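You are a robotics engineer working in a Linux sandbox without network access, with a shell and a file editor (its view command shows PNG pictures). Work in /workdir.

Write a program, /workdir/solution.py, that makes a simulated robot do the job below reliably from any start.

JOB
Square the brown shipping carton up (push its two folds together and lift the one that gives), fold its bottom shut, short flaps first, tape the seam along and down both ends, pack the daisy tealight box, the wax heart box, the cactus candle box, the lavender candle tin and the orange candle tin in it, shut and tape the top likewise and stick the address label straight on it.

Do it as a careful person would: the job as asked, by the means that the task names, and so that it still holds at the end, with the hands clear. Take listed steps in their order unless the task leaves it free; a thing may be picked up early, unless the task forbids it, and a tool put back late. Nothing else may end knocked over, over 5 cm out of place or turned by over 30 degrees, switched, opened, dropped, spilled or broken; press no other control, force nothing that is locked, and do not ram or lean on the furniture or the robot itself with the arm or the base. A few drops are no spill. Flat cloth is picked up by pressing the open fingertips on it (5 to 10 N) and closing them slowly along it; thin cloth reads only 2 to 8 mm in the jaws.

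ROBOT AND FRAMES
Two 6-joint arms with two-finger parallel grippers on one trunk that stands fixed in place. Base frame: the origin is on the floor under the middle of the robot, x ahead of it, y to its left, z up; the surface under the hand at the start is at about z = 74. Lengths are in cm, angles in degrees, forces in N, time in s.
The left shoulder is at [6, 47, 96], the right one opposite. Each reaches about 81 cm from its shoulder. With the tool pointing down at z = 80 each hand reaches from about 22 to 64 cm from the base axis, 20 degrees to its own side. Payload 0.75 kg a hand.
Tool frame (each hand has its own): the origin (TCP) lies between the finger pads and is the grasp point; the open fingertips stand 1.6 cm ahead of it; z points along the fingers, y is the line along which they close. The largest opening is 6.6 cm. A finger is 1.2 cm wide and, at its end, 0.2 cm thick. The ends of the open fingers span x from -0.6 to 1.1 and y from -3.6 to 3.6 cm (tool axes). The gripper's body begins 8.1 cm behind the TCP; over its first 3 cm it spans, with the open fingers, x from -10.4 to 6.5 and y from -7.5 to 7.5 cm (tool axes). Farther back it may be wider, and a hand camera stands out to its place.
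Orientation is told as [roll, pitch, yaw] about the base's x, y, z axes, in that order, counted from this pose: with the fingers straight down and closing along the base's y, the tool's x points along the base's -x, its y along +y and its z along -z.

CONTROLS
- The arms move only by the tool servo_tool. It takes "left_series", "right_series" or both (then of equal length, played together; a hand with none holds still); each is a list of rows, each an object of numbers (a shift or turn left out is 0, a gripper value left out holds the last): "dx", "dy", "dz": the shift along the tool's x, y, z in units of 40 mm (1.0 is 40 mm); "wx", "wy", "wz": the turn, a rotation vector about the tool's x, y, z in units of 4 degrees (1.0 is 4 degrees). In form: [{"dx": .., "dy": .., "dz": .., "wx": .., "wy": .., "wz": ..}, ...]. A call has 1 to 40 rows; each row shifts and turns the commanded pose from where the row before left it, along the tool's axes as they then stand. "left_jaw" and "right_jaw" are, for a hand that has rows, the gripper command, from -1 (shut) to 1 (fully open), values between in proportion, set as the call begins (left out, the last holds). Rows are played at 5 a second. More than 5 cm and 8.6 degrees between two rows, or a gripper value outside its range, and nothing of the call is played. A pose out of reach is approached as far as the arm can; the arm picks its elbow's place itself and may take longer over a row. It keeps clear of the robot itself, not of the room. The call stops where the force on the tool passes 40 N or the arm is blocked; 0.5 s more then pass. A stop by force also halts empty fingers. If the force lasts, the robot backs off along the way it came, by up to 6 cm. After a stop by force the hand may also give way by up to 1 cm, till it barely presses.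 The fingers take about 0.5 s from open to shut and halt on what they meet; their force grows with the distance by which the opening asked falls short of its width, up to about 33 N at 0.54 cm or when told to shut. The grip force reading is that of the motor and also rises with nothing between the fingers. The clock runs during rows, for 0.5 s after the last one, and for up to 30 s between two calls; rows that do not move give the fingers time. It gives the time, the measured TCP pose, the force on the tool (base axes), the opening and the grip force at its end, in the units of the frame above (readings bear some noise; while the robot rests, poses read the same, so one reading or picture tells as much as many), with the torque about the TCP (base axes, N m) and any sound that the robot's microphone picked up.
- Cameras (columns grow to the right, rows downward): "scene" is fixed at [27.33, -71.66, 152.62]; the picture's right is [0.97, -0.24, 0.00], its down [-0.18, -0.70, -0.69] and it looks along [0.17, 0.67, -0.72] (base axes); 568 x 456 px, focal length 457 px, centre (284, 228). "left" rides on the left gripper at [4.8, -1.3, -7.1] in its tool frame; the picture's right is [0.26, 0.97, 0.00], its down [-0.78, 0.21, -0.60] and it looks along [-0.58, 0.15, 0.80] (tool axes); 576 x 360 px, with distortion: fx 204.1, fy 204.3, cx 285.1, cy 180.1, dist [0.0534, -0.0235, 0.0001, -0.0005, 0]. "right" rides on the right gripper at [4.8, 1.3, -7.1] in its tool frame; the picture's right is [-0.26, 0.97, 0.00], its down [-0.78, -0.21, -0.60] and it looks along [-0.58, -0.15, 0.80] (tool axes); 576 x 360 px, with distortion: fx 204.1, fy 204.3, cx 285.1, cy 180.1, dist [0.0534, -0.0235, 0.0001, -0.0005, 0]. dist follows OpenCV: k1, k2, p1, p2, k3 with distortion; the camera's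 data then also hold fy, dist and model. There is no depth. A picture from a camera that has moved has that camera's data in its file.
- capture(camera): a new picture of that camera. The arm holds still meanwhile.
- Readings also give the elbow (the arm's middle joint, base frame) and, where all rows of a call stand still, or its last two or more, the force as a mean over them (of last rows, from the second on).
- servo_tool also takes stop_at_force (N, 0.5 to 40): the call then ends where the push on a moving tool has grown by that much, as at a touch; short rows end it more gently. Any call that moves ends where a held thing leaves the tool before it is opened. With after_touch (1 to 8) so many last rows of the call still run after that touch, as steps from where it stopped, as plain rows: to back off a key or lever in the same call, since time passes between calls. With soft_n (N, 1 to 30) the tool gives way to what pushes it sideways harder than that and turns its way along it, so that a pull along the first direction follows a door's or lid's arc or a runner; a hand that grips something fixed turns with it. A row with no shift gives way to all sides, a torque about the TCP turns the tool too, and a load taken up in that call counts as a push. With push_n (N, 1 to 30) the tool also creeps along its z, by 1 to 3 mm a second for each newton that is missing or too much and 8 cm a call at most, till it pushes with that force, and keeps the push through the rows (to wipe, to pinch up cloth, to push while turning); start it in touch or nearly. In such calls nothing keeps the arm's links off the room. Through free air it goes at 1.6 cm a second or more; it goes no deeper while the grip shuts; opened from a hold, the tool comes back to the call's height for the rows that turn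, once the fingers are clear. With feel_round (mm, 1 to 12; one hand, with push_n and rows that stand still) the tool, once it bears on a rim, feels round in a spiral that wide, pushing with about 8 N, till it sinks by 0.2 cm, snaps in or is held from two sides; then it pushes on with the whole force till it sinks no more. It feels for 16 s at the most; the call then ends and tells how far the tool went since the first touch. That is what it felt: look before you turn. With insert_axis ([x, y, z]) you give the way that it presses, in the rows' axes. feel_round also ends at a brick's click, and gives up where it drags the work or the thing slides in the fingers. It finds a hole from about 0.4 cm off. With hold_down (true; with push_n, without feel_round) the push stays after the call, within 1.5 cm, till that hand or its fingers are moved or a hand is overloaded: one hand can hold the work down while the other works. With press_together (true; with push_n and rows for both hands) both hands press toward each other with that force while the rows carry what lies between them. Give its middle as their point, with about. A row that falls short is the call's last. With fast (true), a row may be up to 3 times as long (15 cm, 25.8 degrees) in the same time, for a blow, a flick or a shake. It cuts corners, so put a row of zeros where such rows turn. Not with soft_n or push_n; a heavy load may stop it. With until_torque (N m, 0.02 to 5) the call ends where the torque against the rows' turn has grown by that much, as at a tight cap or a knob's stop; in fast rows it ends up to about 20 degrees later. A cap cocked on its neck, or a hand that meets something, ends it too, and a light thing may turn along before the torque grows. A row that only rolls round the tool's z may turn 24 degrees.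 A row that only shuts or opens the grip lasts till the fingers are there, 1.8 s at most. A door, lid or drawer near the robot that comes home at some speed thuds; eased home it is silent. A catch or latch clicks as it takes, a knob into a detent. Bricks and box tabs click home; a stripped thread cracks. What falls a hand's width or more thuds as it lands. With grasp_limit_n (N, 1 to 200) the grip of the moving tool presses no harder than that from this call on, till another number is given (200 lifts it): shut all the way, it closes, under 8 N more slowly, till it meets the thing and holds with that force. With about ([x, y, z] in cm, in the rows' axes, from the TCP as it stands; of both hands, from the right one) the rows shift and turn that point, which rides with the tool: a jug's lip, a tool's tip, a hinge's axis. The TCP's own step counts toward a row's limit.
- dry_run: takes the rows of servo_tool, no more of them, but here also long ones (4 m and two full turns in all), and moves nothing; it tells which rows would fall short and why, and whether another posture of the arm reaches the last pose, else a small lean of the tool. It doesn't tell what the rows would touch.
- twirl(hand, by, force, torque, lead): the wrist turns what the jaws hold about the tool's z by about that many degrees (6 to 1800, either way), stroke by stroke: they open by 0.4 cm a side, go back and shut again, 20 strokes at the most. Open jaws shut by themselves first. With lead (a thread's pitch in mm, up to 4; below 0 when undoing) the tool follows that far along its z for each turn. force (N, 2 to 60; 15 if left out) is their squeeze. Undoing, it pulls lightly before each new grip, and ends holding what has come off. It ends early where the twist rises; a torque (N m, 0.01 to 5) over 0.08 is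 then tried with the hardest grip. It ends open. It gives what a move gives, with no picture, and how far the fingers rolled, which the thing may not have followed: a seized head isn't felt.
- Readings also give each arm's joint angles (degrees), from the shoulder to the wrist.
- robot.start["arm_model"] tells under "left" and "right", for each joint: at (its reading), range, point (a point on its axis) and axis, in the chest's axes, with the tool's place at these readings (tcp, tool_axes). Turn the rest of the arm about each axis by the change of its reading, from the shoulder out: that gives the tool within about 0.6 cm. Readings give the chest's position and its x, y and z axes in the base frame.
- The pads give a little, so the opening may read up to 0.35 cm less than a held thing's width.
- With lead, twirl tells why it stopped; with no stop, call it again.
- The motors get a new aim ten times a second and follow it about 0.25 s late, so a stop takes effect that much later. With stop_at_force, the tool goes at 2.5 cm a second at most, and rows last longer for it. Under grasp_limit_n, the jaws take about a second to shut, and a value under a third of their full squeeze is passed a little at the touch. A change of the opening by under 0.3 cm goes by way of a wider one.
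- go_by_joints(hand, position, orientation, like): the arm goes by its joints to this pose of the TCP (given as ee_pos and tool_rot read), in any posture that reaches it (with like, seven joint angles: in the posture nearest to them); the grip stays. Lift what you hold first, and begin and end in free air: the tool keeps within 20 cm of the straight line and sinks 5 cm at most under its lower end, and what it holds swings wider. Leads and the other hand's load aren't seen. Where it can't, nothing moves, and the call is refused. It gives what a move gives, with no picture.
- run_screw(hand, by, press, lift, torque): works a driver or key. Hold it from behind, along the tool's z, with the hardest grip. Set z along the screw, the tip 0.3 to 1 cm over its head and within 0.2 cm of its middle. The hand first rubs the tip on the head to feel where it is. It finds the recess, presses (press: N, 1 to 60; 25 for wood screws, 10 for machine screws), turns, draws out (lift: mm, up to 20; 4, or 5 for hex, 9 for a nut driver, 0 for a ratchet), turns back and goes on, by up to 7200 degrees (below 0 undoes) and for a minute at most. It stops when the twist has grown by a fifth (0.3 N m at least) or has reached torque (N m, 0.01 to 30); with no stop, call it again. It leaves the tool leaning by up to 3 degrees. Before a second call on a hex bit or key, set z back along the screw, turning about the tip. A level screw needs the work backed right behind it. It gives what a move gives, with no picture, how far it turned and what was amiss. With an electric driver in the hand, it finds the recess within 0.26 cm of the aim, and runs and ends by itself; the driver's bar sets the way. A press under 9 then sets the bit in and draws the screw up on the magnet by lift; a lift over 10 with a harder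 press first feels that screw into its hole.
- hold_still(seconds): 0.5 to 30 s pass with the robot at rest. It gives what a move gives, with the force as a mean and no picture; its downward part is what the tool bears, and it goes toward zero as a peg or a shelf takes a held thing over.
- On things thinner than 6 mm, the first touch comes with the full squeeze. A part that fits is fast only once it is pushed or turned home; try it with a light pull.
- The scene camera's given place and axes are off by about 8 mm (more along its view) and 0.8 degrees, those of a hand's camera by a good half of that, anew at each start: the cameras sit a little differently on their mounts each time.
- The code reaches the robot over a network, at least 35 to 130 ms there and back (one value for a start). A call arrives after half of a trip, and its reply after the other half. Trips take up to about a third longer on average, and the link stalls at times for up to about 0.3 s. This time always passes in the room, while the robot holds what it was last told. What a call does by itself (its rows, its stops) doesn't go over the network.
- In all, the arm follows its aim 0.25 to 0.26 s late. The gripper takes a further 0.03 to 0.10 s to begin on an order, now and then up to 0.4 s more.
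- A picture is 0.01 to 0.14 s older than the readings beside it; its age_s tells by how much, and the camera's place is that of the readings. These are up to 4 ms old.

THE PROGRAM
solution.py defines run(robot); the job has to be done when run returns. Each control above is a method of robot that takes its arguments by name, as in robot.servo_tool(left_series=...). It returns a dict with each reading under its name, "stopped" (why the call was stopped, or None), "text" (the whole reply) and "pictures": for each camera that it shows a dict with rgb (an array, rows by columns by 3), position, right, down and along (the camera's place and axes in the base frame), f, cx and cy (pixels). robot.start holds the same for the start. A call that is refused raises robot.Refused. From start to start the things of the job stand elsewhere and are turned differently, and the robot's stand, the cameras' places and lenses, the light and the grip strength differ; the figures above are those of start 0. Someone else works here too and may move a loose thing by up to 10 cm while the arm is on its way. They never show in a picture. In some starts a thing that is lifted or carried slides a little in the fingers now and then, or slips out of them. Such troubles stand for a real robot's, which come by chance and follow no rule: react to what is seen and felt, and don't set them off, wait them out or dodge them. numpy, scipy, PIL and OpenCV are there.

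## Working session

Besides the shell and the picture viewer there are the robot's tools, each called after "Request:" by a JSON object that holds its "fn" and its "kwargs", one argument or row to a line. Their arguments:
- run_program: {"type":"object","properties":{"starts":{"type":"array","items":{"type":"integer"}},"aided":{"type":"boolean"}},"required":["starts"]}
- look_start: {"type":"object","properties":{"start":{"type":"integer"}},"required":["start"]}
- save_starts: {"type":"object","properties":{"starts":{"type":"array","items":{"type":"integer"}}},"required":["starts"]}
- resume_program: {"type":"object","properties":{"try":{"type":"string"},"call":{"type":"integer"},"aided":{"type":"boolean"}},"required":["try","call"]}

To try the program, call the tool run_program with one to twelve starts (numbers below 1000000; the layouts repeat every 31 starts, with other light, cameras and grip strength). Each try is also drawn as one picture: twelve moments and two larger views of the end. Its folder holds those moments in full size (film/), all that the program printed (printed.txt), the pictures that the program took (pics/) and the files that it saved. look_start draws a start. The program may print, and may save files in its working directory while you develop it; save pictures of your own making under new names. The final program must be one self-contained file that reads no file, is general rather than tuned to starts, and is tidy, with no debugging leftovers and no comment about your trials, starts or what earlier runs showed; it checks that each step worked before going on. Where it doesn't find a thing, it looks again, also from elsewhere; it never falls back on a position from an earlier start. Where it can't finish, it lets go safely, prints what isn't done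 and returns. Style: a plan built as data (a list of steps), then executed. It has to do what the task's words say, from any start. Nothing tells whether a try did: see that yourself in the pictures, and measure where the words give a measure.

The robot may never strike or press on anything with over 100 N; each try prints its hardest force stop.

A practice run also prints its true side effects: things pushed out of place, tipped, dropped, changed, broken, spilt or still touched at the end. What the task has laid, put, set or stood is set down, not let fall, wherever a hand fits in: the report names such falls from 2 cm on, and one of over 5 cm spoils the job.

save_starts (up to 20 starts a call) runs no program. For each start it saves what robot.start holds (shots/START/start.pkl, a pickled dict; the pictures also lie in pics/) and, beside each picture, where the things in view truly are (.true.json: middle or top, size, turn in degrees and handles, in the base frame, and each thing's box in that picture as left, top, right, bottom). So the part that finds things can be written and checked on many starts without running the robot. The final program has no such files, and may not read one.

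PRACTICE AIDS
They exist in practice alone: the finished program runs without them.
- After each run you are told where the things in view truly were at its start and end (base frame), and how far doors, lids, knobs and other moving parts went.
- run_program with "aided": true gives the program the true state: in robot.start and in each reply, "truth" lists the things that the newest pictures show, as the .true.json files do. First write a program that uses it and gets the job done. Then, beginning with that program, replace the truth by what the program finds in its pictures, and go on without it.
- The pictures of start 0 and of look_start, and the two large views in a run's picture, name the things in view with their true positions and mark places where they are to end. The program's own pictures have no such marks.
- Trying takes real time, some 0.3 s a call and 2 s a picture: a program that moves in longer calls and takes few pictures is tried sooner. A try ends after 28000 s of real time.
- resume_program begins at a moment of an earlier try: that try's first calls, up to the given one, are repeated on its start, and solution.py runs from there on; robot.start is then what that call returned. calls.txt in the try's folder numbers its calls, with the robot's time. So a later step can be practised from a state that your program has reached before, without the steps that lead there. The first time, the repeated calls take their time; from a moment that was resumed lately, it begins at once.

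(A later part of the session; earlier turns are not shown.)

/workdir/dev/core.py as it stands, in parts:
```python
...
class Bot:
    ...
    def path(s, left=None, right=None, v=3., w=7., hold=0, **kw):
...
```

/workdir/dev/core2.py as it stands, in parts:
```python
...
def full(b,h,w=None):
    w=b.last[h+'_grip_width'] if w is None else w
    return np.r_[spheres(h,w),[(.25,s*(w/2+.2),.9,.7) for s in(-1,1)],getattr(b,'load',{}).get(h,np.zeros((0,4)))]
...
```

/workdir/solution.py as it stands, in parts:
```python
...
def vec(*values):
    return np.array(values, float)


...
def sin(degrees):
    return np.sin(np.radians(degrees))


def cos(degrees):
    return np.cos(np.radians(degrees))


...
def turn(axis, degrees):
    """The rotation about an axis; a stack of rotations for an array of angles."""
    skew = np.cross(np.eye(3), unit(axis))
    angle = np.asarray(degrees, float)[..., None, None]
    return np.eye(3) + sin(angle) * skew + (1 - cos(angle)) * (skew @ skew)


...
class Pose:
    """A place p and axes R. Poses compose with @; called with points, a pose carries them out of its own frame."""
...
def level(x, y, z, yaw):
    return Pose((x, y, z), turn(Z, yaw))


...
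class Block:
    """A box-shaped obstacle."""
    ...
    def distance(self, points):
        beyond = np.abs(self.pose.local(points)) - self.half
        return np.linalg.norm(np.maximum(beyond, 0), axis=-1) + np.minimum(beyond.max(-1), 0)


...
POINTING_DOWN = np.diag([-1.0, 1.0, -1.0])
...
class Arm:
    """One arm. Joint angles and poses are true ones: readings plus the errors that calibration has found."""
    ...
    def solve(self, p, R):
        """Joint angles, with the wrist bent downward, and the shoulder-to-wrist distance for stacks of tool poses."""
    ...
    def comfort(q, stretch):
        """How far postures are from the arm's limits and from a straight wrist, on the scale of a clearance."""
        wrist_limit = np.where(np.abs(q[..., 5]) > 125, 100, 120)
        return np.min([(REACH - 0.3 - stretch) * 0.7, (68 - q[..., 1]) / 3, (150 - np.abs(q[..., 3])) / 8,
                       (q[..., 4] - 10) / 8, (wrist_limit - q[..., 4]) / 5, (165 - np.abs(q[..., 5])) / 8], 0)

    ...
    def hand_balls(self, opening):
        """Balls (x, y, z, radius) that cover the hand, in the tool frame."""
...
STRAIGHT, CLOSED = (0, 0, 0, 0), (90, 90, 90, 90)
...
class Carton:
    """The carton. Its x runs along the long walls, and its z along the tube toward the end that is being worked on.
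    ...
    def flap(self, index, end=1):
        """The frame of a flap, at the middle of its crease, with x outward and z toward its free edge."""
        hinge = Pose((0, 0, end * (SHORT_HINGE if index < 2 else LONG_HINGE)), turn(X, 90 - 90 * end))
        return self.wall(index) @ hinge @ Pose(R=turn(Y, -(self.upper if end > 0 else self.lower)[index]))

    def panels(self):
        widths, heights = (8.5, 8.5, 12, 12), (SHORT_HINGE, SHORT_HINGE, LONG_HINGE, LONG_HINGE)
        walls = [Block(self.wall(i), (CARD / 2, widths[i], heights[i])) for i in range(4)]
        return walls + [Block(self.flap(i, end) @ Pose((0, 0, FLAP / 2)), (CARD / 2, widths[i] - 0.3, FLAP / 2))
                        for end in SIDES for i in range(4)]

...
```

View /workdir/tmp/a.png

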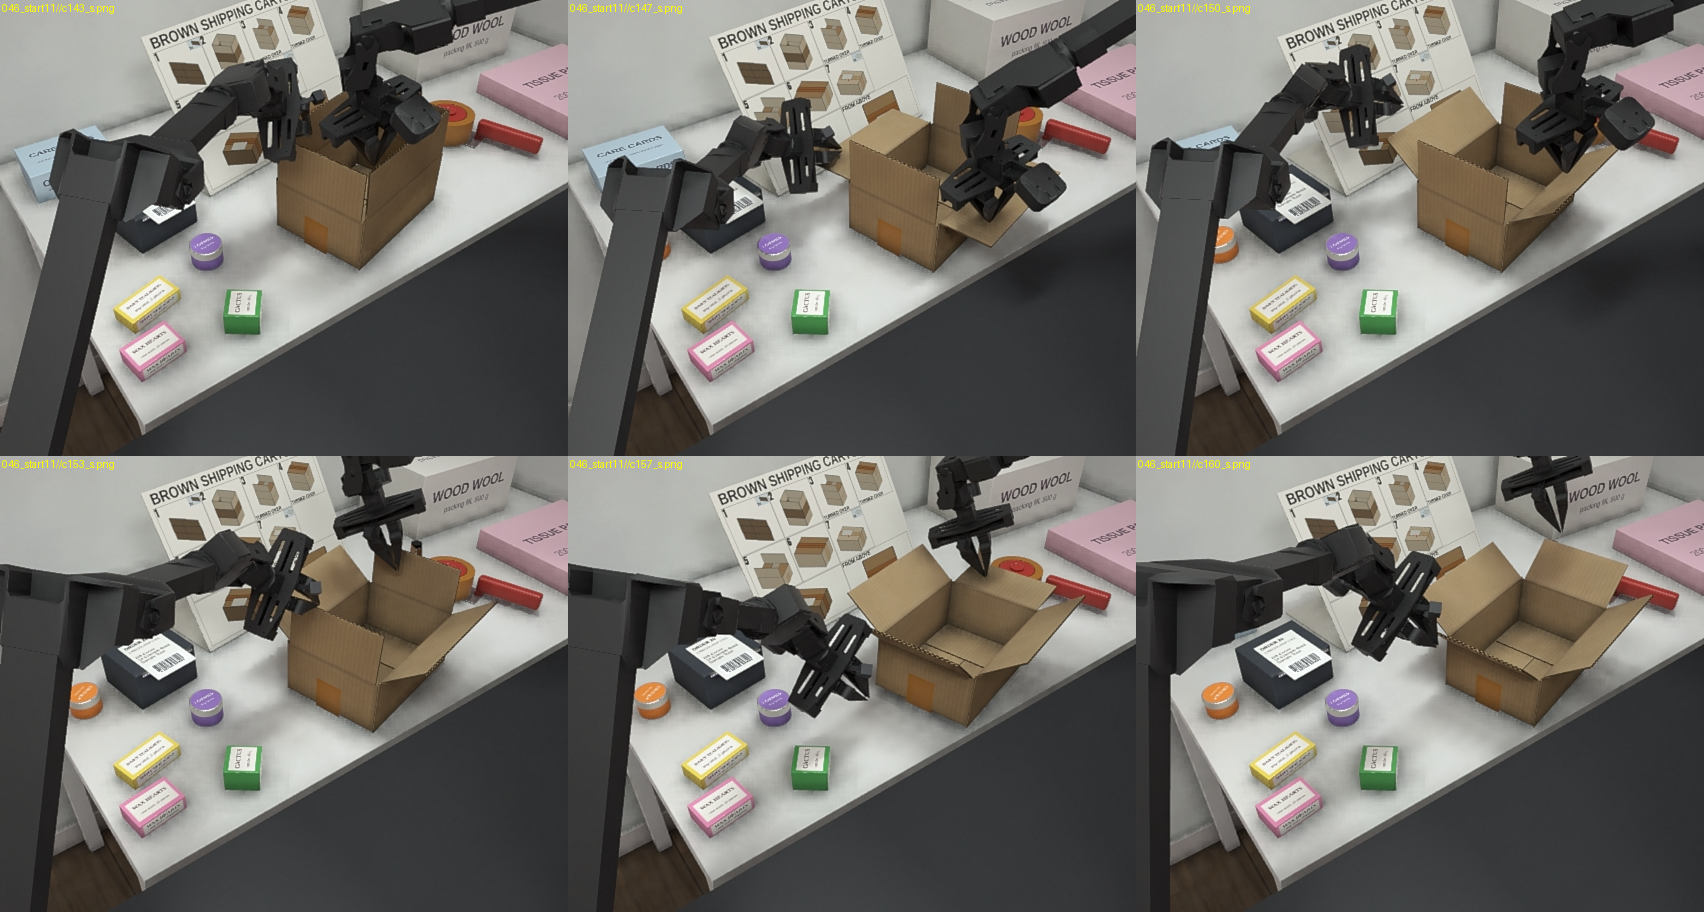

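```bash
cd /workdir && cat > tmp/lay.py <<'E'
import sys; sys.path.insert(0,'/workdir'); sys.dont_write_bytecode=True
from solution import *
arm=Arm('right')
def cmap(short,h,w,depth,leans,long=-52):
    c=Carton(Pose((0,0,79.2)),0,(short,short,long,long),CLOSED); P=c.panels()[:8]
    if short==0:
        for i in(0,1): P[4+i]=Block(c.flap(i)@Pose((0,0,20)),(.175+1.0,8.2,20))
    B=arm.hand_balls(w+.8)[2:]
    us=np.arange(0,9.1,1); vs=np.arange(0,6.1,1); yaws=np.arange(0,360,15)
    out=np.zeros((len(us),len(vs),len(yaws),len(leans)))
    for k,yw in enumerate(yaws):
      for l,ln in enumerate(leans):
        R=turn(Z,yw)@turn(Y,ln)@POINTING_DOWN
        pts=(B[:,:3]-vec(.25,0,1.6))@R.T
        for i,u in enumerate(us):
            cen=pts[None]+np.c_[np.full(len(vs),u),vs,np.full(len(vs),74.7+h-depth+.3)][:,None]
            out[i,:,k,l]=np.min([(p.distance(cen)-B[:,3]).min(-1) for p in P],0)
    return out
np.set_printoptions(precision=1,linewidth=200)
for short in(0,-48):
  for nm,h,w in(('tall',3.8,5.4),('flat',2.5,5)):
    for leans in([0],[-20,20]):
        o=cmap(short,h,w,1.5,leans)
        print(short,nm,leans)
        if nm=='tall': print(o.max((2,3)).T[[0,3,5]])
        else:
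            for y in(0,3,6,9): print(' long axis yaw',y*15,np.maximum(o[:,:,y],o[:,:,y+12]).max(-1).T[[0,3]].tolist().__repr__() if 0 else np.maximum(o[:,:,y],o[:,:,y+12]).max(-1).T[[0,2,4]][:,::2].ravel())
E
python3 tmp/lay.py
```

```text
0 tall [0]
[[ 2.1  2.1  1.8  1.8  1.   0.  -1.  -2.  -2.3 -1.5]
 [ 1.4  1.4  1.1  0.3 -0.1 -0.3 -1.  -2.  -2.3 -1.5]
 [ 0.1  0.1  0.1  0.1 -0.7 -1.2 -1.5 -1.7 -2.2 -1.6]]
0 tall [-20, 20]
[[ 0.8  1.2  1.8  0.8  0.8  0.1  1.   1.3  0.6 -0.4]
 [ 2.1  2.6  2.9  1.9  0.9  1.1  1.1  0.7 -0.1 -0.7]
 [ 3.3  2.3  1.9  1.   0.9  0.2  0.2 -0.5 -0.8 -1.3]]
0 flat [0]
 long axis yaw 0 [-1.2  0.8  0.6 -1.4 -2.5 -1.2  0.6  0.6 -1.4 -2.5 -1.2 -1.2 -1.2 -1.4 -2.5]
 long axis yaw 45 [ 1.   1.8 -0.2 -2.2 -2.9  0.9  0.9 -0.2 -2.2 -2.9 -0.6 -0.6 -0.6 -2.2 -2.9]
 long axis yaw 90 [ 0.6  0.6 -0.7 -2.7 -1.7  0.7  0.7 -0.7 -2.7 -1.7 -0.6 -0.6 -0.7 -2.7 -1.7]
 long axis yaw 135 [ 1.   1.8 -0.2 -2.2 -2.1  0.9  0.7 -0.2 -2.2 -2.1 -0.6 -1.  -1.  -2.2 -2.1]
0 flat [-20, 20]
 long axis yaw 0 [ 0.2  1.2 -0.2  1.   0.3 -0.4 -0.4 -0.4 -0.5 -0.5 -1.6 -1.6 -1.6 -1.7 -1.7]
 long axis yaw 45 [-0.4 -0.4 -0.4 -1.5 -1.9  1.1  1.1  0.5 -1.5 -1.9  0.9  0.9  0.5 -0.2 -1.5]
 long axis yaw 90 [-1.1 -1.1 -1.1 -2.7 -1.7  0.9  0.9 -0.7 -2.7 -1.7  2.9  1.3 -0.7 -2.7 -1.7]
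 long axis yaw 135 [-0.4 -0.4 -0.4 -1.5 -1.9  1.1 -0.7 -1.7 -1.7 -1.8  0.9 -0.7 -1.5 -1.5 -1.9]
-48 tall [0]
[[ 2.9  2.9  2.9  2.9  2.8  2.5  1.9  1.2  0.6 -0.2]
 [ 1.4  1.4  1.4  1.4  1.4  1.2  0.5  0.  -0.1 -0.4]
 [ 0.1  0.1  0.1  0.1  0.1  0.1  0.1 -0.5 -1.  -1.3]]
-48 tall [-20, 20]
[[ 1.9  1.9  1.9  1.9  1.9  1.9  1.9  1.9  1.9  1.9]
 [ 2.9  2.9  2.9  2.9  2.9  2.4  1.8  1.5  1.1  0.9]
 [ 3.3  3.3  3.3  2.5  2.1  1.7  1.   0.6  0.2 -0.1]]
-48 flat [0]
 long axis yaw 0 [ 1.9  1.9  1.9  0.6 -0.7  0.6  0.6  0.6  0.6 -0.7 -1.2 -1.2 -1.2 -1.2 -1.2]
 long axis yaw 45 [ 2.   2.   2.   0.8 -1.1  0.9  0.9  0.9  0.8 -1.1 -0.6 -0.6 -0.6 -0.6 -1.1]
 long axis yaw 90 [ 0.6  0.6  0.6  0.3 -1.7  0.7  0.7  0.7  0.3 -1.7 -0.6 -0.6 -0.6 -0.6 -1.7]
 long axis yaw 135 [ 2.   2.   2.   0.8 -1.1  0.9  0.9  0.9  0.7 -1.1 -0.6 -0.6 -0.6 -0.6 -1.1]
-48 flat [-20, 20]
 long axis yaw 0 [ 1.2  1.2  1.2  1.2  1.2 -0.4 -0.4 -0.4 -0.4 -0.4 -1.6 -1.6 -1.6 -1.6 -1.4]
 long axis yaw 45 [-0.4 -0.4 -0.4 -0.4 -0.4  1.1  1.1  1.1  1.1  0.4  0.9  0.9  0.9  0.9  0.4]
 long axis yaw 90 [-1.1 -1.1 -1.1 -1.1 -1.8  0.9  0.9  0.9 -0.5 -1.8  2.9  2.7  0.9 -0.5 -1.6]
 long axis yaw 135 [-0.4 -0.4 -0.4 -0.4 -0.4  1.1  0.9 -0.5 -1.6 -1.7  0.9  0.9 -0.5 -1.5 -1.5]
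```

```bash
cd /workdir && cat > tmp/lay.py <<'E'
import sys; sys.path.insert(0,'/workdir'); sys.dont_write_bytecode=True
from solution import *
short=float(sys.argv[1]); leans=eval(sys.argv[2])
arm=Arm('right'); C=level(44,-21,79.2,105)
c=Carton(Pose((0,0,79.2)),0,(short,short,-52,-52),CLOSED); P=c.panels()[:8]
if short==0:
    for i in(0,1): P[4+i]=Block(c.flap(i)@Pose((0,0,20)),(.175+.8,8.2,20))
G=[('D',9,4.6,2.4),('H',7.5,5,2.6),('K',5.2,5.2,4),('T',0,5.4,3.8),('T',0,5.4,3.8)]
us=np.arange(-8.5,8.6,.5); vs=np.arange(-5,5.1,.5); yaws=np.arange(0,360,15)
UV=np.array([(u,v) for u in us for v in vs])
def outline(l,w):
    if not l: a=np.arange(0,360,20); return np.c_[cos(a),sin(a)]*w/2
    t=np.linspace(-1,1,6); o=np.ones(6); return np.r_[np.c_[t,o],np.c_[t,-o],np.c_[o,t],np.c_[-o,t]]*(l/2,w/2)
opts=[]
for n,l,w,h in G:
    B=arm.hand_balls(w+.8)[2:]; o=[]
    for yw in yaws:
        cl=np.full(len(UV),9.)
        for ln in leans:
            R=turn(Z,yw)@turn(Y,ln)@POINTING_DOWN; tips=np.c_[UV,np.full(len(UV),74.7+h-1.5+.3)]
            cen=((B[:,:3]-vec(.25,0,1.6))@R.T)[None]+tips[:,None]
            cl=np.minimum(cl,np.min([(p.distance(cen)-B[:,3]).min(-1) for p in P],0))
            q,s=arm.solve(C(tips-79.2*Z-R@vec(.25,0,1.6)),np.broadcast_to(C.R@R,(len(UV),3,3))); cl=np.minimum(cl,arm.comfort(q,s))
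        pts=outline(l,w)@turn(Z,yw)[:2,:2].T; wall=(vec(12,8.5)-np.abs(UV[:,None]+pts)).min((1,2))
        o+=[(*uv,yw,k,g) for uv,k,g in zip(UV,cl,wall) if k>.6 and g>.8]
    opts.append(np.array(o))
print([len(o) for o in opts])
def sd(i,o,pts):
    n,l,w,h=G[i]; p=(pts-o[:2])@turn(Z,o[2])[:2,:2]
    if not l: return np.linalg.norm(p,axis=-1)-w/2
    b=np.abs(p)-(l/2,w/2); return np.linalg.norm(np.maximum(b,0),axis=-1)+np.minimum(b.max(-1),0)
PTS=[]
for (n,l,w,h),o in zip(G,opts):
    p=np.r_[outline(l,w),[(x,s*(w/2+.7)) for x in(-.7,.7) for s in(-1,1)]]; PTS.append(o[:,None,:2]+p@np.swapaxes(turn(Z,o[:,2])[:,:2,:2],1,2))
rg=np.random.default_rng(0); best=(-9,)
for it in range(150):
    k=[rg.integers(len(o)) for o in opts]
    for sweep in range(8):
        gs=[]
        for i in rg.permutation(5):
            g=np.array([sd(j,opts[j][k[j]],PTS[i]).min(1) for j in range(5) if j!=i]+[opts[i][:,4]*1.2]); k[i]=np.argmin(np.exp(-g*(.5+sweep*.4)).sum(0)); gs.append(g[:,k[i]].min())
    if min(gs)>best[0]: best=(min(gs),[o[j] for o,j in zip(opts,k)])
print(short,leans,best[0]); print(np.array(best[1]).round(1))
E
(python3 tmp/lay.py 0 [-20] & python3 tmp/lay.py -48 [-20]; wait; python3 tmp/lay.py 0 [-10] & python3 tmp/lay.py -48 [-10]; wait)
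```

```text
[598, 764, 1504, 1558, 1558]
0.0 [-20] -4.440892098500626e-16
[[  3.5  -2.5 315.    1.2   1.2]
 [ -3.5   3.  135.    0.7   1.1]
 [ -4.5  -4.  240.    0.6   0.9]
 [  4.5   5.   60.    0.6   0.8]
 [  4.5   5.   60.    0.6   0.8]]
[1117, 1490, 3645, 3708, 3708]
-48.0 [-20] 1.1380007401925514
[[  0.5  -2.5 255.    2.    1.1]
 [ -6.    3.  150.    1.    1.5]
 [  7.    4.   60.    0.7   0.9]
 [ -7.5  -4.  225.    0.9   1.8]
 [  7.5  -4.  315.    0.9   1.8]]
[1155, 1343, 1962, 1884, 1884]
0.0 [-10] -0.20000000000000018
[[ -2.5  -2.5 330.    0.8   1.8]
 [  3.5   1.   60.    0.6   3. ]
 [ -2.    4.5  75.    0.8   0.8]
 [  3.5   1.   60.    0.6   4.8]
 [  3.5   1.  300.    0.6   4.8]]
[2727, 3290, 5444, 5133, 5133]
-48.0 [-10] 0.9723291781827434
[[  1.5  -3.  270.    1.4   1. ]
 [ -6.   -2.5 240.    0.8   1.5]
 [  8.5  -2.    0.    0.8   0.9]
 [  5.5   5.   75.    0.9   0.8]
 [ -3.5   5.   75.    0.9   0.8]]
```

```bash
cd /workdir
for f in camu cal1 cal2 cal3; do echo "--- $f"; cat dev/$f.py; done; grep -n -A12 "def look_pose" dev/core2.py; sed -n '/^def main/,$p' runs/011_start11/solution.py; ls runs/011_start11 shots/3 shots/3/pics; cat dev/mont.py
```

```text
--- camu
import numpy as np, json, cv2
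from scipy.spatial.transform import Rotation as Rot
from scipy.optimize import least_squares
np.set_printoptions(precision=2, suppress=True, linewidth=160)
class Cam:
    def __init__(s,d):
        s.p=np.array(d['position'],float); M=np.c_[d['right'],d['down'],d['along']]
        u,_,vt=np.linalg.svd(M); s.R=u@vt
        s.f=d['f']; s.fy=d.get('fy',d['f']); s.cx=d['cx']; s.cy=d['cy']; s.dist=np.array(d.get('dist',[0]*5),float)
    def moved(s,x):
        import copy; c=copy.copy(s); c.p=s.p+x[:3]; c.R=Rot.from_rotvec(np.radians(x[3:6])).as_matrix()@s.R; return c
    def proj(s,P):
        Q=(np.asarray(P,float)-s.p)@s.R; x=Q[...,0]/Q[...,2]; y=Q[...,1]/Q[...,2]
        k1,k2,p1,p2,k3=s.dist; r2=np.minimum(x*x+y*y,3.2); g=1+k1*r2+k2*r2**2+k3*r2**3
        return np.stack([s.f*(x*g+2*p1*x*y+p2*(r2+2*x*x))+s.cx, s.fy*(y*g+p1*(r2+2*y*y)+2*p2*x*y)+s.cy],-1)
    def ray(s,uv):
        K=np.array([[s.f,0,s.cx],[0,s.fy,s.cy],[0,0,1]])
        n=cv2.undistortPoints(np.asarray(uv,float).reshape(-1,1,2),K,s.dist).reshape(-1,2)
        return np.c_[n,np.ones(len(n))]@s.R.T
    def on_z(s,uv,z):
        r=s.ray(uv); return s.p+r*((z-s.p[2])/r[:,2])[:,None]
def corners(t):
    c=np.array(t['centre']); h=np.array(t['size'])/2; R=Rot.from_euler('z',t['yaw'],degrees=True).as_matrix()
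    return c+np.array([[a,b,d] for a in(-1,1) for b in(-1,1) for d in(-1,1)])*h@R.T
def shape(t):
    if 'tin' in t['name']:
        a=np.linspace(0,6.283,40); return np.array(t['centre'])+np.array([[2.7*np.cos(x),2.7*np.sin(x),z] for x in a for z in(-1.9,1.9)])
    return corners(t)
def true_cam(cam,things,W=576,H=360):
    T=[t for t in things if 'box' in t and 'size' in t and 'centre' in t and t.get('tilt')==0 and not any(k in t['name'] for k in('gun','carton','feeder'))]
    T=[t for t in T if t['box'][0]>0 and t['box'][1]>0 and t['box'][2]<W and t['box'][3]<H]
    def res(x):
        c=cam.moved(x); r=[]
        for t in T:
            u=c.proj(shape(t)); r+=list(np.r_[u.min(0),u.max(0)]-t['box'])
        return np.r_[r,x[:3]*.2,x[3:]*.05]
    o=least_squares(res,np.zeros(6)); return o.x,len(T),np.sqrt(np.mean(o.fun[:-6]**2)) if T else 0
def rectify(cam,img,z,x0,x1,y0,y1,ppc):
    X,Y=np.meshgrid(np.arange(x0,x1,1/ppc),np.arange(y1,y0,-1/ppc))
    u=cam.proj(np.stack([X,Y,X*0+z],-1)).astype(np.float32)-0.5
    return cv2.remap(img,u[...,0],u[...,1],cv2.INTER_CUBIC)
--- cal1
import sys; sys.path.insert(0,'/workdir/dev')
from camu import *; from core import *
import glob,pickle
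from scipy.ndimage import map_coordinates, gaussian_filter
def recs(d):
    out={}; f=open(d+'/rec.pkl','rb'); last={}
    try:
        while 1:
            n,c,r=pickle.load(f); last={**last,**r}; out[n]=(c,last)
    except EOFError: return out
G0=V(13.6,13.2,-28.8,-29.1,11.5,11.9,-5.2,-4.5)
def flat_edges(g):
    z=lambda u:1.37-max(0,u+5)*.035
    E=[]
    for s in(-1,1):
        E+=[((-28,s*g[0]),(-6,s*g[0]),(0,-s)),((-4,s*g[1]),(11,s*g[1]),(0,-s)),((g[2],s*6),(g[2],s*13),(1,0)),((g[4],s*6),(g[4],s*12.6),(-1,0))]
    E+=[((g[3],-4),(g[3],4),(1,0)),((g[5],-4),(g[5],4),(-1,0))]
    P=[];T=[];N=[];I=[]
    for k,(a,b,n) in enumerate(E):
        a,b=V(*a,z(a[0])),V(*b,z(b[0])); m=int(round(np.linalg.norm(b-a)))+1
        P+=list(np.linspace(a,b,m)); T+=[unit(b-a)]*m; N+=[V(*n,0)]*m; I+=[k]*m
    return np.array(P),np.array(T),np.array(N),np.array(I)
def search(cam,M,dark,P,T,N,w):
    uv=cam.proj(P); t=cam.proj(P+.1*T)-uv; n=np.c_[t[:,1],-t[:,0]]; n/=np.linalg.norm(n,axis=1)[:,None]
    n*=-np.sign(((cam.proj(P+.1*N)-uv)*n).sum(1))[:,None]
    s=np.arange(-w-3,w+3.1,.5); X=uv[:,None]+s[None,:,None]*n[:,None]-.5
    pr=map_coordinates(M,[X[...,1],X[...,0]],order=1,cval=np.nan)
    g=np.nan_to_num(pr[:,:-4]+pr[:,1:-3]-pr[:,3:-1]-pr[:,4:])/2; g=g[:,4:-4]; s=s[6:-6]
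    k=np.clip(g.argmax(1),1,len(s)-2); i=np.arange(len(k)); a,b,c=g[i,k-1],g[i,k],g[i,k+1]
    o=s[k]+.5*np.clip((a-c)/(2*(a-2*b+c)-1e-9),-1,1); hit=uv+o[:,None]*n
    ok=(b>18)&(map_coordinates(dark,[hit[:,1],hit[:,0]],order=0,cval=1)==0)&(((P-cam.p)@cam.R[:,2])>3)
    return hit,n,ok
def maps(im):
    f=im.astype(np.float32); M=f[...,2]-f[...,0]
    d=((f.max(2)<75)&(M<14)).astype(np.uint8); d=cv2.morphologyEx(d,cv2.MORPH_OPEN,np.ones((7,7))); d[:2]=1;d[-2:]=1;d[:,:2]=1;d[:,-2:]=1
    return gaussian_filter(M,.6),cv2.dilate(d,np.ones((11,11)))
if __name__=='__main__':
  out={}
  for d in sys.argv[1:]:
    R=recs(d); T={t['name']:t for n in R for t in R[n][1]['truth']}
    c=V(*T['brown shipping carton']['centre'][:2],74); yaw=T['brown shipping carton']['yaw']
    u=-V(cosd(yaw),sind(yaw),0); F=np.c_[u,np.cross(u,UP),UP]; views=[]
    for f in sorted(glob.glob(d+'/c*_[lr].png')):
        n=int(f[-9:-6]); h={'l':'left','r':'right'}[f[-5]]; cam=Cam(json.load(open(f[:-3]+'json'))); M,dk=maps(cv2.imread(f))
        P,Tn,N,I=flat_edges(G0); P=P@F.T+c; x=np.zeros(6)
        for w in(30,20,10,5,3):
            hit,nn,ok=search(cam.moved(x),M,dk,P,Tn@F.T,N@F.T,w)
            o=least_squares(lambda x:np.r_[((cam.moved(x).proj(P[ok])-hit[ok])*nn[ok]).sum(1),x[:3]*w/10,x[3:]*w/40],x,loss='soft_l1',f_scale=w/6); x=o.x
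        views.append(dict(n=n,h=h,cam=cam,x=x,hit=hit,nn=nn,ok=ok,F=F,c=c,rec=R[n],rms=np.sqrt(np.mean(o.fun[:-6]**2))))
    out[d]=views
    print(d,np.percentile([v['rms'] for v in views],[10,50,90,100]),np.percentile([v['ok'].sum() for v in views],[0,10,50]))
  g=G0.copy(); A=[v for vs in out.values() for v in vs if v['rms']<1.5]
  res=lambda v,x,P:((v['cam'].moved(x).proj(P[v['ok']]@v['F'].T+v['c'])-v['hit'][v['ok']])*v['nn'][v['ok']]).sum(1)
  for it in range(5):
    def f(g):
        P=flat_edges(g)[0]; return np.r_[np.concatenate([res(v,v['x'],P) for v in A]),(g-G0)*3]
    o=least_squares(f,g,loss='soft_l1',f_scale=.4); g=o.x; P=flat_edges(g)[0]
    for v in A: v['x']=least_squares(lambda x:np.r_[res(v,x,P),x[:3]*.2,x[3:]*.05],v['x'],loss='soft_l1',f_scale=.4).x
  print(g,np.median(np.abs(o.fun)))
  I=flat_edges(g)[3]; r=o.fun[:-8]; II=np.concatenate([I[v['ok']] for v in A]); print([round(np.median(np.abs(r[II==k])),2) for k in range(10)])
  pickle.dump((out,g),open('/workdir/tmp/cal.pkl','wb'))
  for v in A[:42:2]: print(v['n'],v['x'],np.delete(v['rec'][1][v['h']+'_joint angles'],2),v['ok'].sum())
--- cal2
from cal1 import *
out,g=pickle.load(open('/workdir/tmp/cal.pkl','rb')); P=flat_edges(g)[0]
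def chain(h,q):
    s=SG[h]; Y=V(0,1,0); Ra=rot(UP,s*q[0]); e=SH[h]+Ra@rot(Y,q[1]+KINK)@V(0,0,L1); Rf=Ra@rot(Y,q[1]+q[2]); w=e+Rf@V(0,0,L2)
    R4=Rf@rot(UP,s*q[3]); R=R4@rot(Y,q[4])@rot(UP,s*q[5])
    return [SH[h],SH[h],e,w,w,w],[s*UP,Ra@Y,Ra@Y,s*Rf[:,2],R4@Y,s*R[:,2]],R
def grav(h,q):
    pts,ax,R=chain(h,q); m=[(1,.8,SH[h]+.68*(pts[2]-SH[h])),(2,.75,(pts[2]+pts[3])/2*.8+.2*pts[3]),(5,.7,pts[3]+R@V(-1.5,0,10.5))]
    return V(*[sum(np.cross(c-pts[j],-UP*k*9.81)@ax[j]/100 for i,k,c in m if i>=j) for j in range(6)])
if __name__=='__main__':
 for d,vs in out.items():
  for h in HANDS:
    A=[v for v in vs if v['h']==h and v['rms']<.6 and np.abs(v['x'][:3]).max()<3]
    for v in A:
        r=v['rec'][1]; p,R=V(*r[h+'_ee_pos']),rpy(*r[h+'_tool_rot']); v['q']=np.delete(r[h+'_joint angles'],2)
        v['ct']=R.T@(v['cam'].p-p),R.T@v['cam'].R; v['g']=grav(h,v['q']); v['e']=ik(h,*v['rec'][0][h])[0]-v['q']
    ct=np.mean([v['ct'][0] for v in A],0); Rt=Rot.from_matrix([v['ct'][1] for v in A]).mean().as_matrix()
    print(d,h,len(A),'ct',ct,np.std([v['ct'][0] for v in A],0))
    def model(v,x,feats):
        dq=x[:6]+sum(x[15+6*k:21+6*k]*f(v) for k,f in enumerate(feats))
        p,R=fk(h,v['q']+dq); c=v['cam'].moved(np.zeros(6)); c.p=p+R@(ct+x[6:9]); c.R=R@Rot.from_rotvec(np.radians(x[9:12])).as_matrix()@Rt
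        return ((c.proj(P[v['ok']]@(rot(UP,x[14])@v['F']).T+v['c']+V(x[12],x[13],0))-v['hit'][v['ok']])*v['nn'][v['ok']]).sum(1)
    FE=dict(g=lambda v:v['g'],sg=lambda v:np.tanh(v['g']/.02),e=lambda v:np.tanh(v['e']/.2),s=lambda v:sind(v['q']),c=lambda v:cosd(v['q']),l=lambda v:v['q']/90)
    for names in ([],['g'],['sg'],['e'],['s','c'],['l'],['g','sg'],['g','sg','e']):
        feats=[FE[n] for n in names]
        o=least_squares(lambda x:np.r_[np.concatenate([model(v,x,feats) for v in A]),x*.5,x[12:15]*30],np.zeros(15+6*len(feats)),loss='soft_l1')
        print('  ',names,round(np.mean(np.abs(o.fun)),2),o.x[:6],o.x[6:12] if len(names)!=1 else '',o.x[15:])
--- cal3
from cal2 import *
for d,vs in out.items():
  for h in HANDS:
    A=[v for v in vs if v['h']==h and v['rms']<.6 and np.abs(v['x'][:3]).max()<3]
    for v in A:
        r=v['rec'][1]; p,R=V(*r[h+'_ee_pos']),rpy(*r[h+'_tool_rot']); v['q']=np.delete(r[h+'_joint angles'],2)
        v['ct']=R.T@(v['cam'].p-p),R.T@v['cam'].R; v['g']=grav(h,v['q'])
    ct=np.mean([v['ct'][0] for v in A],0); Rt=Rot.from_matrix([v['ct'][1] for v in A]).mean().as_matrix()
    def model(v,x):
        p,R=fk(h,v['q']+x[:6]+x[15:21]*v['g']); c=v['cam'].moved(np.zeros(6)); c.p=p+x[12:15]+R@(ct+x[6:9]); c.R=R@Rot.from_rotvec(np.radians(x[9:12])).as_matrix()@Rt
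        return ((c.proj(P[v['ok']]@v['F'].T+v['c'])-v['hit'][v['ok']])*v['nn'][v['ok']]).sum(1)
    r0=recs('/workdir/dev/'+d if not d.startswith('/') and d.startswith('..') else '/workdir/'+d if not d.startswith('/') else d)[0][1]; q0=np.delete(r0[h+'_joint angles'],2)
    for wg in(1e4,.5):
        o=least_squares(lambda x:np.r_[np.concatenate([model(v,x) for v in A]),x[:15]*.5,x[9:12]*2,x[15:]*wg],np.zeros(21),loss='soft_l1'); x=o.x
        print(d,h,round(np.mean(np.abs(o.fun)),3),'off',x[:6],'cam',ct+x[6:9],x[9:12],'base',x[12:15],'g',x[15:],'start err',fk(h,q0+x[:6])[0]+x[12:15]-fk(h,q0)[0])
    E=np.array([fk(h,v['q']+x[:6])[0]+x[12:15]-fk(h,v['q'])[0] for v in A]); print('   err',E.mean(0),E.std(0),'ct',ct, r0['chest position'])
79:def look_pose(h, eye, target, side, up_deg=18):
80-    a = unit(target - eye); d = unit(side - a*(a@side))
81-    C = np.c_[np.cross(d, a), d, a] @ rot((1,0,0), -up_deg)
82-    c, Ct = cam_in_tool(h); R = C @ Ct.T
83-    return eye - R @ c, R
84-def box(b):
85-    if 'right wall' not in b.T: return V(42,-12,87.6),V(0,1,0),V(1,0,0)
86-    l,r=V(*b.T['left wall']['centre']),V(*b.T['right wall']['centre']); u=unit((l-r)*V(1,1,0)); return (l+r)/2,u,np.cross(u,UP)
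87-def both(b,f,xs,**kw):
88-    P=[f(x) for x in xs]; return b.play(*[[p[i] for p in P] if P[0][i] is not None else None for i in(0,1)],**kw)
89-def ikv(h,p,R):
90-    s=SG[h]; w=p-R[:,:,2]*L3-SH[h]; d=np.linalg.norm(w,axis=1); a=np.arctan2(w[:,1],w[:,0])
91-    b=np.arccos(np.clip((d*d-L1*L1-L2*L2)/(2*L1*L2),-1,1))
runs/011_start11:
c002_s.json
c002_s.png
c004_l.json
c004_l.png
c006_l.json
c006_l.png
c008_l.json
c008_l.png
c010_l.json
c010_l.png
c012_l.json
c012_l.png
c014_l.json
c014_l.png
c016_l.json
c016_l.png
c018_l.json
c018_l.png
c020_l.json
c020_l.png
c022_l.json
c022_l.png
c024_l.json
c024_l.png
c026_l.json
c026_l.png
c028_l.json
c028_l.png
c030_l.json
c030_l.png
c032_l.json
c032_l.png
c034_l.json
c034_l.png
c036_l.json
c036_l.png
c038_l.json
c038_l.png
c040_l.json
c040_l.png
c042_l.json
c042_l.png
c044_l.json
c044_l.png
c046_l.json
c046_l.png
c048_l.json
c048_l.png
c050_l.json
c050_l.png
c052_l.json
c052_l.png
c054_l.json
c054_l.png
c056_l.json
c056_l.png
c058_l.json
c058_l.png
c060_l.json
c060_l.png
c062_l.json
c062_l.png
c064_l.json
c064_l.png
c066_l.json
c066_l.png
c068_l.json
c068_l.png
c070_l.json
c070_l.png
c072_l.json
c072_l.png
c074_l.json
c074_l.png
c076_l.json
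c076_l.png
c078_l.json
c078_l.png
c080_l.json
c080_l.png
c082_l.json
c082_l.png
c084_l.json
c084_l.png
c086_l.json
c086_l.png
c089_r.json
c089_r.png
c091_r.json
c091_r.png
c093_r.json
c093_r.png
c095_r.json
c095_r.png
c097_r.json
c097_r.png
c099_r.json
c099_r.png
c101_r.json
c101_r.png
c103_r.json
c103_r.png
c105_r.json
c105_r.png
c107_r.json
c107_r.png
c109_r.json
c109_r.png
c111_r.json
c111_r.png
c113_r.json
c113_r.png
c115_r.json
c115_r.png
c117_r.json
c117_r.png
c119_r.json
c119_r.png
c121_r.json
c121_r.png
c123_r.json
c123_r.png
c125_r.json
c125_r.png
c127_r.json
c127_r.png
c129_r.json
c129_r.png
c131_r.json
c131_r.png
c133_r.json
c133_r.png
c135_r.json
c135_r.png
c137_r.json
c137_r.png
c139_r.json
c139_r.png
c141_r.json
c141_r.png
c143_r.json
c143_r.png
c145_r.json
c145_r.png
c147_r.json
c147_r.png
c149_r.json
c149_r.png
c151_r.json
c151_r.png
c153_r.json
c153_r.png
c155_r.json
c155_r.png
c157_r.json
c157_r.png
c159_r.json
c159_r.png
c161_r.json
c161_r.png
c163_r.json
c163_r.png
c165_r.json
c165_r.png
c167_r.json
c167_r.png
c169_r.json
c169_r.png
c171_r.json
c171_r.png
calls.txt
cmds.pkl
film
film.png
pics
printed.txt
rec.pkl
solution.py

shots/3:
pics
start.pkl

shots/3/pics:
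000_left.json
000_left.png
000_left.true.json
000_right.json
000_right.png
000_right.true.json
000_scene.json
000_scene.png
000_scene.true.json
#!/usr/bin/env python3
"""mont.py cols scale file[:x0,y0,x1,y1] ... -> tmp/a.png"""
import sys
from PIL import Image, ImageDraw
import os; os.path.exists("/workdir/tmp/a.png") and os.remove("/workdir/tmp/a.png")
cols=int(sys.argv[1]); sc=float(sys.argv[2]); ims=[]
for f in sys.argv[3:]:
    n,*c=f.split(":"); n=sorted(__import__("glob").glob(n))[-1]; im=Image.open(n).convert('RGB')
    if c: im=im.crop(tuple(map(int,c[0].split(','))))
    im=im.resize((int(im.width*sc),int(im.height*sc)),Image.LANCZOS)
    ImageDraw.Draw(im).text((2,2),'/'.join(n.split('/')[-3:]).replace('pics/',''),fill=(255,255,0)); ims.append(im)
w=max(i.width for i in ims); h=max(i.height for i in ims)
o=Image.new('RGB',(w*cols,h*((len(ims)+cols-1)//cols)))
for k,i in enumerate(ims): o.paste(i,((k%cols)*w,(k//cols)*h))
o.save('/workdir/tmp/a.png'); print(o.size)
```

```bash
cd /workdir && r=runs/011_start11 && python3 dev/mont.py 3 1 $r/c010_l.png $r/c040_l.png runs/011_start25/c030_l.png shots/3/pics/000_right.png shots/7/pics/000_left.png shots/20/pics/000_left.png shots/5/pics/000_scene.png:0,60,568,420 shots/14/pics/000_scene.png:0,60,568,420 shots/22/pics/000_scene.png:0,60,568,420; cd dev && python3 cal3.py | cut -c1-260
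```

```text
(1728, 1080)
runs/011_start11 left 0.356 off [ 0.    0.11 -0.33 -1.15 -1.79  2.92] cam [ 5.27 -1.58 -7.51] [ 0.12  0.64 -0.1 ] base [-1.15 -0.36  0.17] g [-0.  0.  0.  0. -0.  0.] start err [-0.32 -0.55  0.28]
runs/011_start11 left 0.351 off [ 0.01 -0.16 -0.56 -1.15 -1.8   2.92] cam [ 5.26 -1.57 -7.53] [ 0.14  0.65 -0.1 ] base [-1.13 -0.4   0.11] g [ 0.    0.01  0.11  0.02 -0.07  0.46] start err [-0.25 -0.62  0.52]
   err [-0.52 -0.71  0.71] [0.25 0.29 0.38] ct [ 4.77 -1.26 -7.1 ] [-0.01, -0.01, 96.0]
runs/011_start11 right 0.438 off [-0.37  0.54 -0.66  2.57 -2.73  2.68] cam [ 5.02  1.39 -7.64] [-0.09 -0.1   0.1 ] base [-0.94 -0.58  0.3 ] g [ 0.  0. -0.  0. -0.  0.] start err [-0.64  0.77  0.26]
runs/011_start11 right 0.42 off [-0.37  0.02 -0.16  2.63 -2.66  2.71] cam [ 5.07  1.41 -7.76] [-0.08 -0.16  0.1 ] base [-0.85 -0.58 -0.02] g [-0.    0.03 -0.1  -0.08 -0.23  0.02] start err [-0.74  0.58  0.09]
   err [-0.16  0.07  0.14] [0.48 0.48 0.29] ct [ 4.79  1.28 -7.09] [-0.01, -0.01, 96.0]
runs/011_start25 left 0.426 off [ 0.75 -0.22  0.26 -2.83 -2.04  2.52] cam [ 4.61 -1.   -6.68] [ 0.37 -0.43 -0.09] base [-0.88 -0.32  0.09] g [ 0. -0.  0.  0. -0.  0.] start err [-0.17 -0.44  0.15]
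runs/011_start25 left 0.404 off [ 0.74 -0.32  0.24 -2.7  -2.08  2.47] cam [ 4.55 -0.98 -6.55] [ 0.4  -0.36 -0.09] base [-0.84 -0.3   0.19] g [ 0.   -0.01  0.07  0.48  0.01  0.49] start err [-0.15 -0.46  0.34]
   err [-0.78 -0.51 -0.04] [0.24 0.17 0.48] ct [ 4.79 -1.28 -7.  ] [-0.02, 0.0, 96.0]
runs/011_start25 right 0.414 off [-1.13 -0.04 -0.31  4.55  0.56 -2.47] cam [ 5.48  1.93 -7.65] [ 0.06 -0.06 -0.1 ] base [ 0.09 -0.57  0.12] g [-0.  0. -0.  0. -0. -0.] start err [-0.48 -0.23  0.38]
runs/011_start25 right 0.401 off [-1.16 -0.72  0.1   4.59  0.59 -2.52] cam [ 5.53  1.92 -7.88] [ 0.06 -0.08 -0.1 ] base [ 0.21 -0.49 -0.24] g [ 0.    0.05 -0.03 -0.16 -0.34 -0.98] start err [-0.49 -0.32  0.37]
   err [ 0.17 -0.46  0.37] [0.59 0.48 0.68] ct [ 4.81  1.27 -7.09] [-0.02, 0.0, 96.0]
```

View /workdir/tmp/a.png

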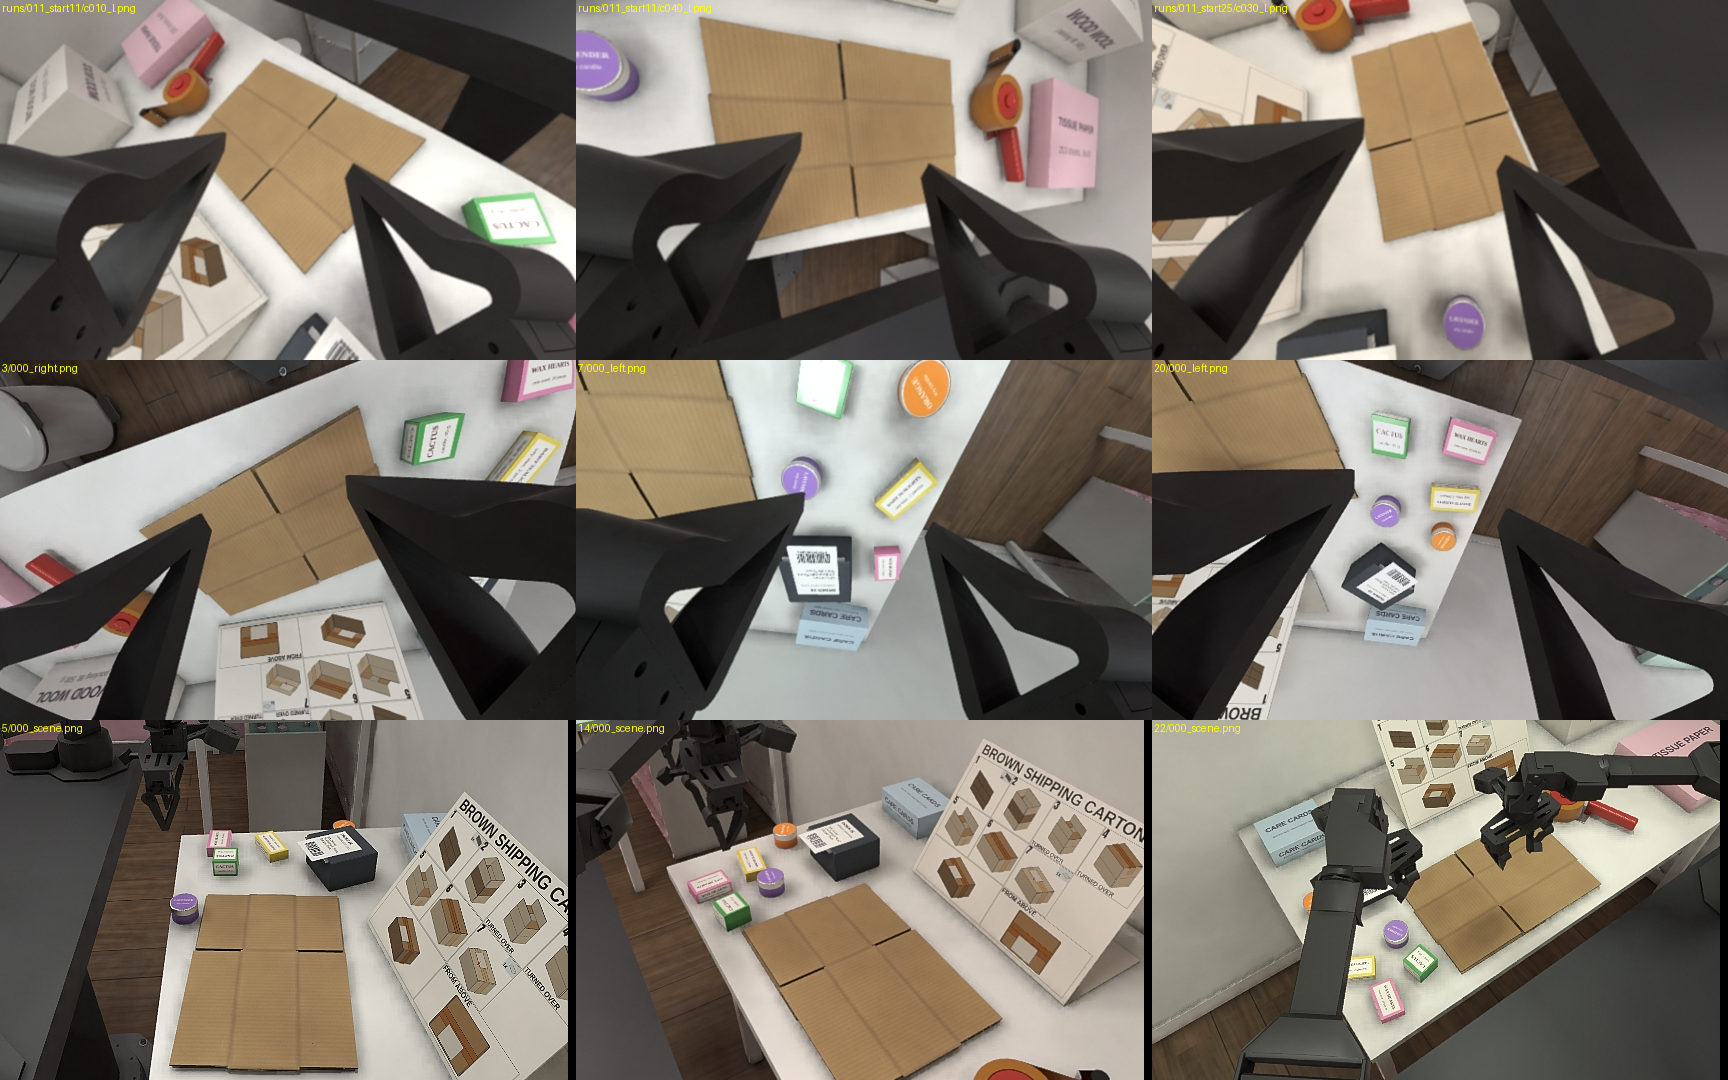

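```bash
cd /workdir && cat > tmp/col.py <<'E'
import pickle,json,numpy as np,cv2,glob
np.set_printoptions(precision=2,suppress=True,linewidth=200)
def white(rgb):
    p=rgb[::4,::4].reshape(-1,3).astype(np.float32); m=p.min(1); lo,hi=np.percentile(m,(86,96)); return np.median(p[(m>=lo)&(m<=hi)],0)
for s in(11,25):
  for c in'lr':
    W=np.array([white(cv2.imread(f)[...,::-1]) for f in glob.glob(f'runs/011_start{s}/c*_{c}.png')]); print(s,c,W.mean(0),W.std(0),(W[:,0]/W[:,2]).std())
S={};Ws=[]
for s in range(31):
    st=pickle.load(open(f'shots/{s}/start.pkl','rb'))
    for c in('scene','left','right'):
        rgb=st['pictures'][c]['rgb']; w=white(rgb); Ws.append(w); hsv=cv2.cvtColor(cv2.GaussianBlur(rgb.astype(np.float32)/w,(0,0),.7),cv2.COLOR_RGB2HSV)
        T=json.load(open(f'shots/{s}/pics/000_{c}.true.json')); T=T if isinstance(T,list) else T['things']
        for t in T:
            if 'box' not in t: continue
            l,tp,r,b=map(int,t['box']); h=hsv[max(tp,0):b,max(l,0):r].reshape(-1,3)
            for key,nm,h0,dh,s0 in(('daisy','daisy',50,12,.35),('heart','heart',335,25,.22),('cactus','cactus',125,40,.25),('lav','lav',265,30,.22),('orange','orange',25,15,.55),('gun','handle',0,12,.5),('gun','roll',28,12,.62),('back wall','card',34,15,.25),('feeder','navy',220,60,.05)):
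                if key in t['name']:
                    d=(h[:,0]-h0+180)%360-180; k=(abs(d)<dh)&(h[:,1]>s0)&((h[:,2]>.25) if nm!='navy' else h[:,2]<.45)
                    if k.sum()>60: S.setdefault(nm,[]).append(np.r_[h0+np.percentile(d[k],[10,50,90]),np.median(h[k,1]),np.median(h[k,2])])
print(np.percentile(np.array(Ws),[0,5,50,95,100],axis=0).T)
for k,v in S.items(): v=np.array(v); print(k,len(v),*[np.percentile(v[:,i],[2,50,98]) for i in range(5)])
print(st['pictures']['left'].keys(), T[0])
Y=[]
for s in range(31):
    D={t['name']:t for c in('scene','left','right') for t in (lambda T:T if isinstance(T,list) else T['things'])(json.load(open(f'shots/{s}/pics/000_{c}.true.json')))}
    if 'address label' in D: Y.append((*np.round(D['address label']['centre'][:2]).astype(int).tolist(),int(D['address label']['yaw']+90)))
print(Y)
E
python3 tmp/col.py; ls runs/043_start11/*.png runs/035_start11/*.png
```

```text
11 l [215.87 212.1  205.26] [12.82 13.64 13.7 ] 0.014556623
11 r [210.02 208.4  203.6 ] [10.85 11.24 11.35] 0.01591806
25 l [224.93 215.64 201.98] [17.26 17.73 16.42] 0.012827566
25 r [222.31 217.52 210.23] [13.9  16.83 20.17] 0.09179597
[[166.  183.2 213.  239.4 254. ]
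 [160.  181.6 208.  235.2 254. ]
 [151.  173.8 198.  225.8 245. ]]
daisy 84 [44.26 47.99 51.37] [47.37 50.52 53.88] [48.93 51.57 58.02] [0.4  0.47 0.57] [0.61 1.   1.12]
heart 72 [321.66 329.87 332.2 ] [327.82 331.96 336.16] [330.18 335.35 343.29] [0.26 0.3  0.36] [0.61 0.98 1.09]
cactus 76 [112.76 120.77 125.85] [119.04 123.5  129.27] [122.27 125.15 131.04] [0.27 0.38 0.45] [0.44 0.73 0.98]
lav 80 [260.86 263.13 265.27] [262.17 263.91 266.37] [262.96 265.89 271.96] [0.32 0.35 0.39] [0.6  0.95 1.06]
orange 72 [22.48 23.8  28.3 ] [23.75 27.91 31.95] [24.48 28.58 33.41] [0.61 0.65 0.7 ] [0.68 1.06 1.15]
navy 39 [204.78 209.85 214.31] [211.8  215.28 225.94] [217.79 223.25 250.86] [0.06 0.12 0.15] [0.2  0.33 0.4 ]
card 86 [25.08 33.62 34.68] [27.32 34.39 35.46] [33.88 35.1  36.09] [0.37 0.39 0.4 ] [0.46 0.76 0.86]
handle 2 [2.45 2.56 2.66] [3.05 3.31 3.57] [3.8  4.15 4.5 ] [0.63 0.66 0.69] [0.62 0.69 0.76]
roll 1 [26.88 26.88 26.88] [31.94 31.94 31.94] [32.49 32.49 32.49] [0.72 0.72 0.72] [0.76 0.76 0.76]
dict_keys(['position', 'right', 'down', 'along', 'f', 'cx', 'cy', 'fy', 'dist', 'model', 'age_s', 'rgb']) {'name': 'brown shipping carton', 'centre': [49.8, -13.5, 74.2], 'size': [24.0, 10.1, 0.4], 'yaw': -90.0, 'tilt': 0, 'foot_top_z': [74.0, 74.3]}
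[(59, 12, -2), (54, 12, 7), (60, 8, -12), (64, 19, -15), (58, 15, -12), (63, 8, 18), (58, 12, -4), (60, 13, 13), (59, 11, -8), (57, 2, -1), (61, 18, 0), (57, 12, 10), (57, 12, 6), (56, 12, -30), (61, 8, 0), (56, 13, 0), (60, 12, -8), (60, 8, 0), (53, 11, 10), (62, 17, -4), (60, 5, -36), (56, 3, 0), (58, 17, -4), (49, 8, 0), (61, 16, 13), (57, 13, -6), (62, 6, -11), (51, 13, -7), (56, 8, 0), (63, 7, -6), (61, 8, 0)]
runs/035_start11/c066_s.png
runs/035_start11/c072_s.png
runs/035_start11/c074_r.png
runs/035_start11/c075_l.png
runs/035_start11/c076_s.png
runs/035_start11/film.png
runs/043_start11/c119_r.png
runs/043_start11/c122_l.png
runs/043_start11/c123_s.png
runs/043_start11/c125_l.png
runs/043_start11/c126_s.png
runs/043_start11/c128_l.png
runs/043_start11/c129_s.png
runs/043_start11/c131_s.png
runs/043_start11/c133_s.png
runs/043_start11/c135_s.png
runs/043_start11/c137_s.png
runs/043_start11/c138_l.png
runs/043_start11/film.png
```

```bash
cd /workdir && python3 dev/mont.py 3 0.9 runs/035_start11/c074_r.png runs/035_start11/c075_l.png runs/035_start11/c076_s.png:0,0,568,360 runs/043_start11/c119_r.png runs/043_start11/c122_l.png runs/043_start11/c138_l.png; python3 - <<'E'
import json
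for s in (0,3):
  for t in (lambda T:T if isinstance(T,list) else T['things'])(json.load(open(f'/workdir/shots/{s}/pics/000_right.true.json'))):
    if 'gun' in t['name']: print(t)
E
```

```text
(1554, 648)
```

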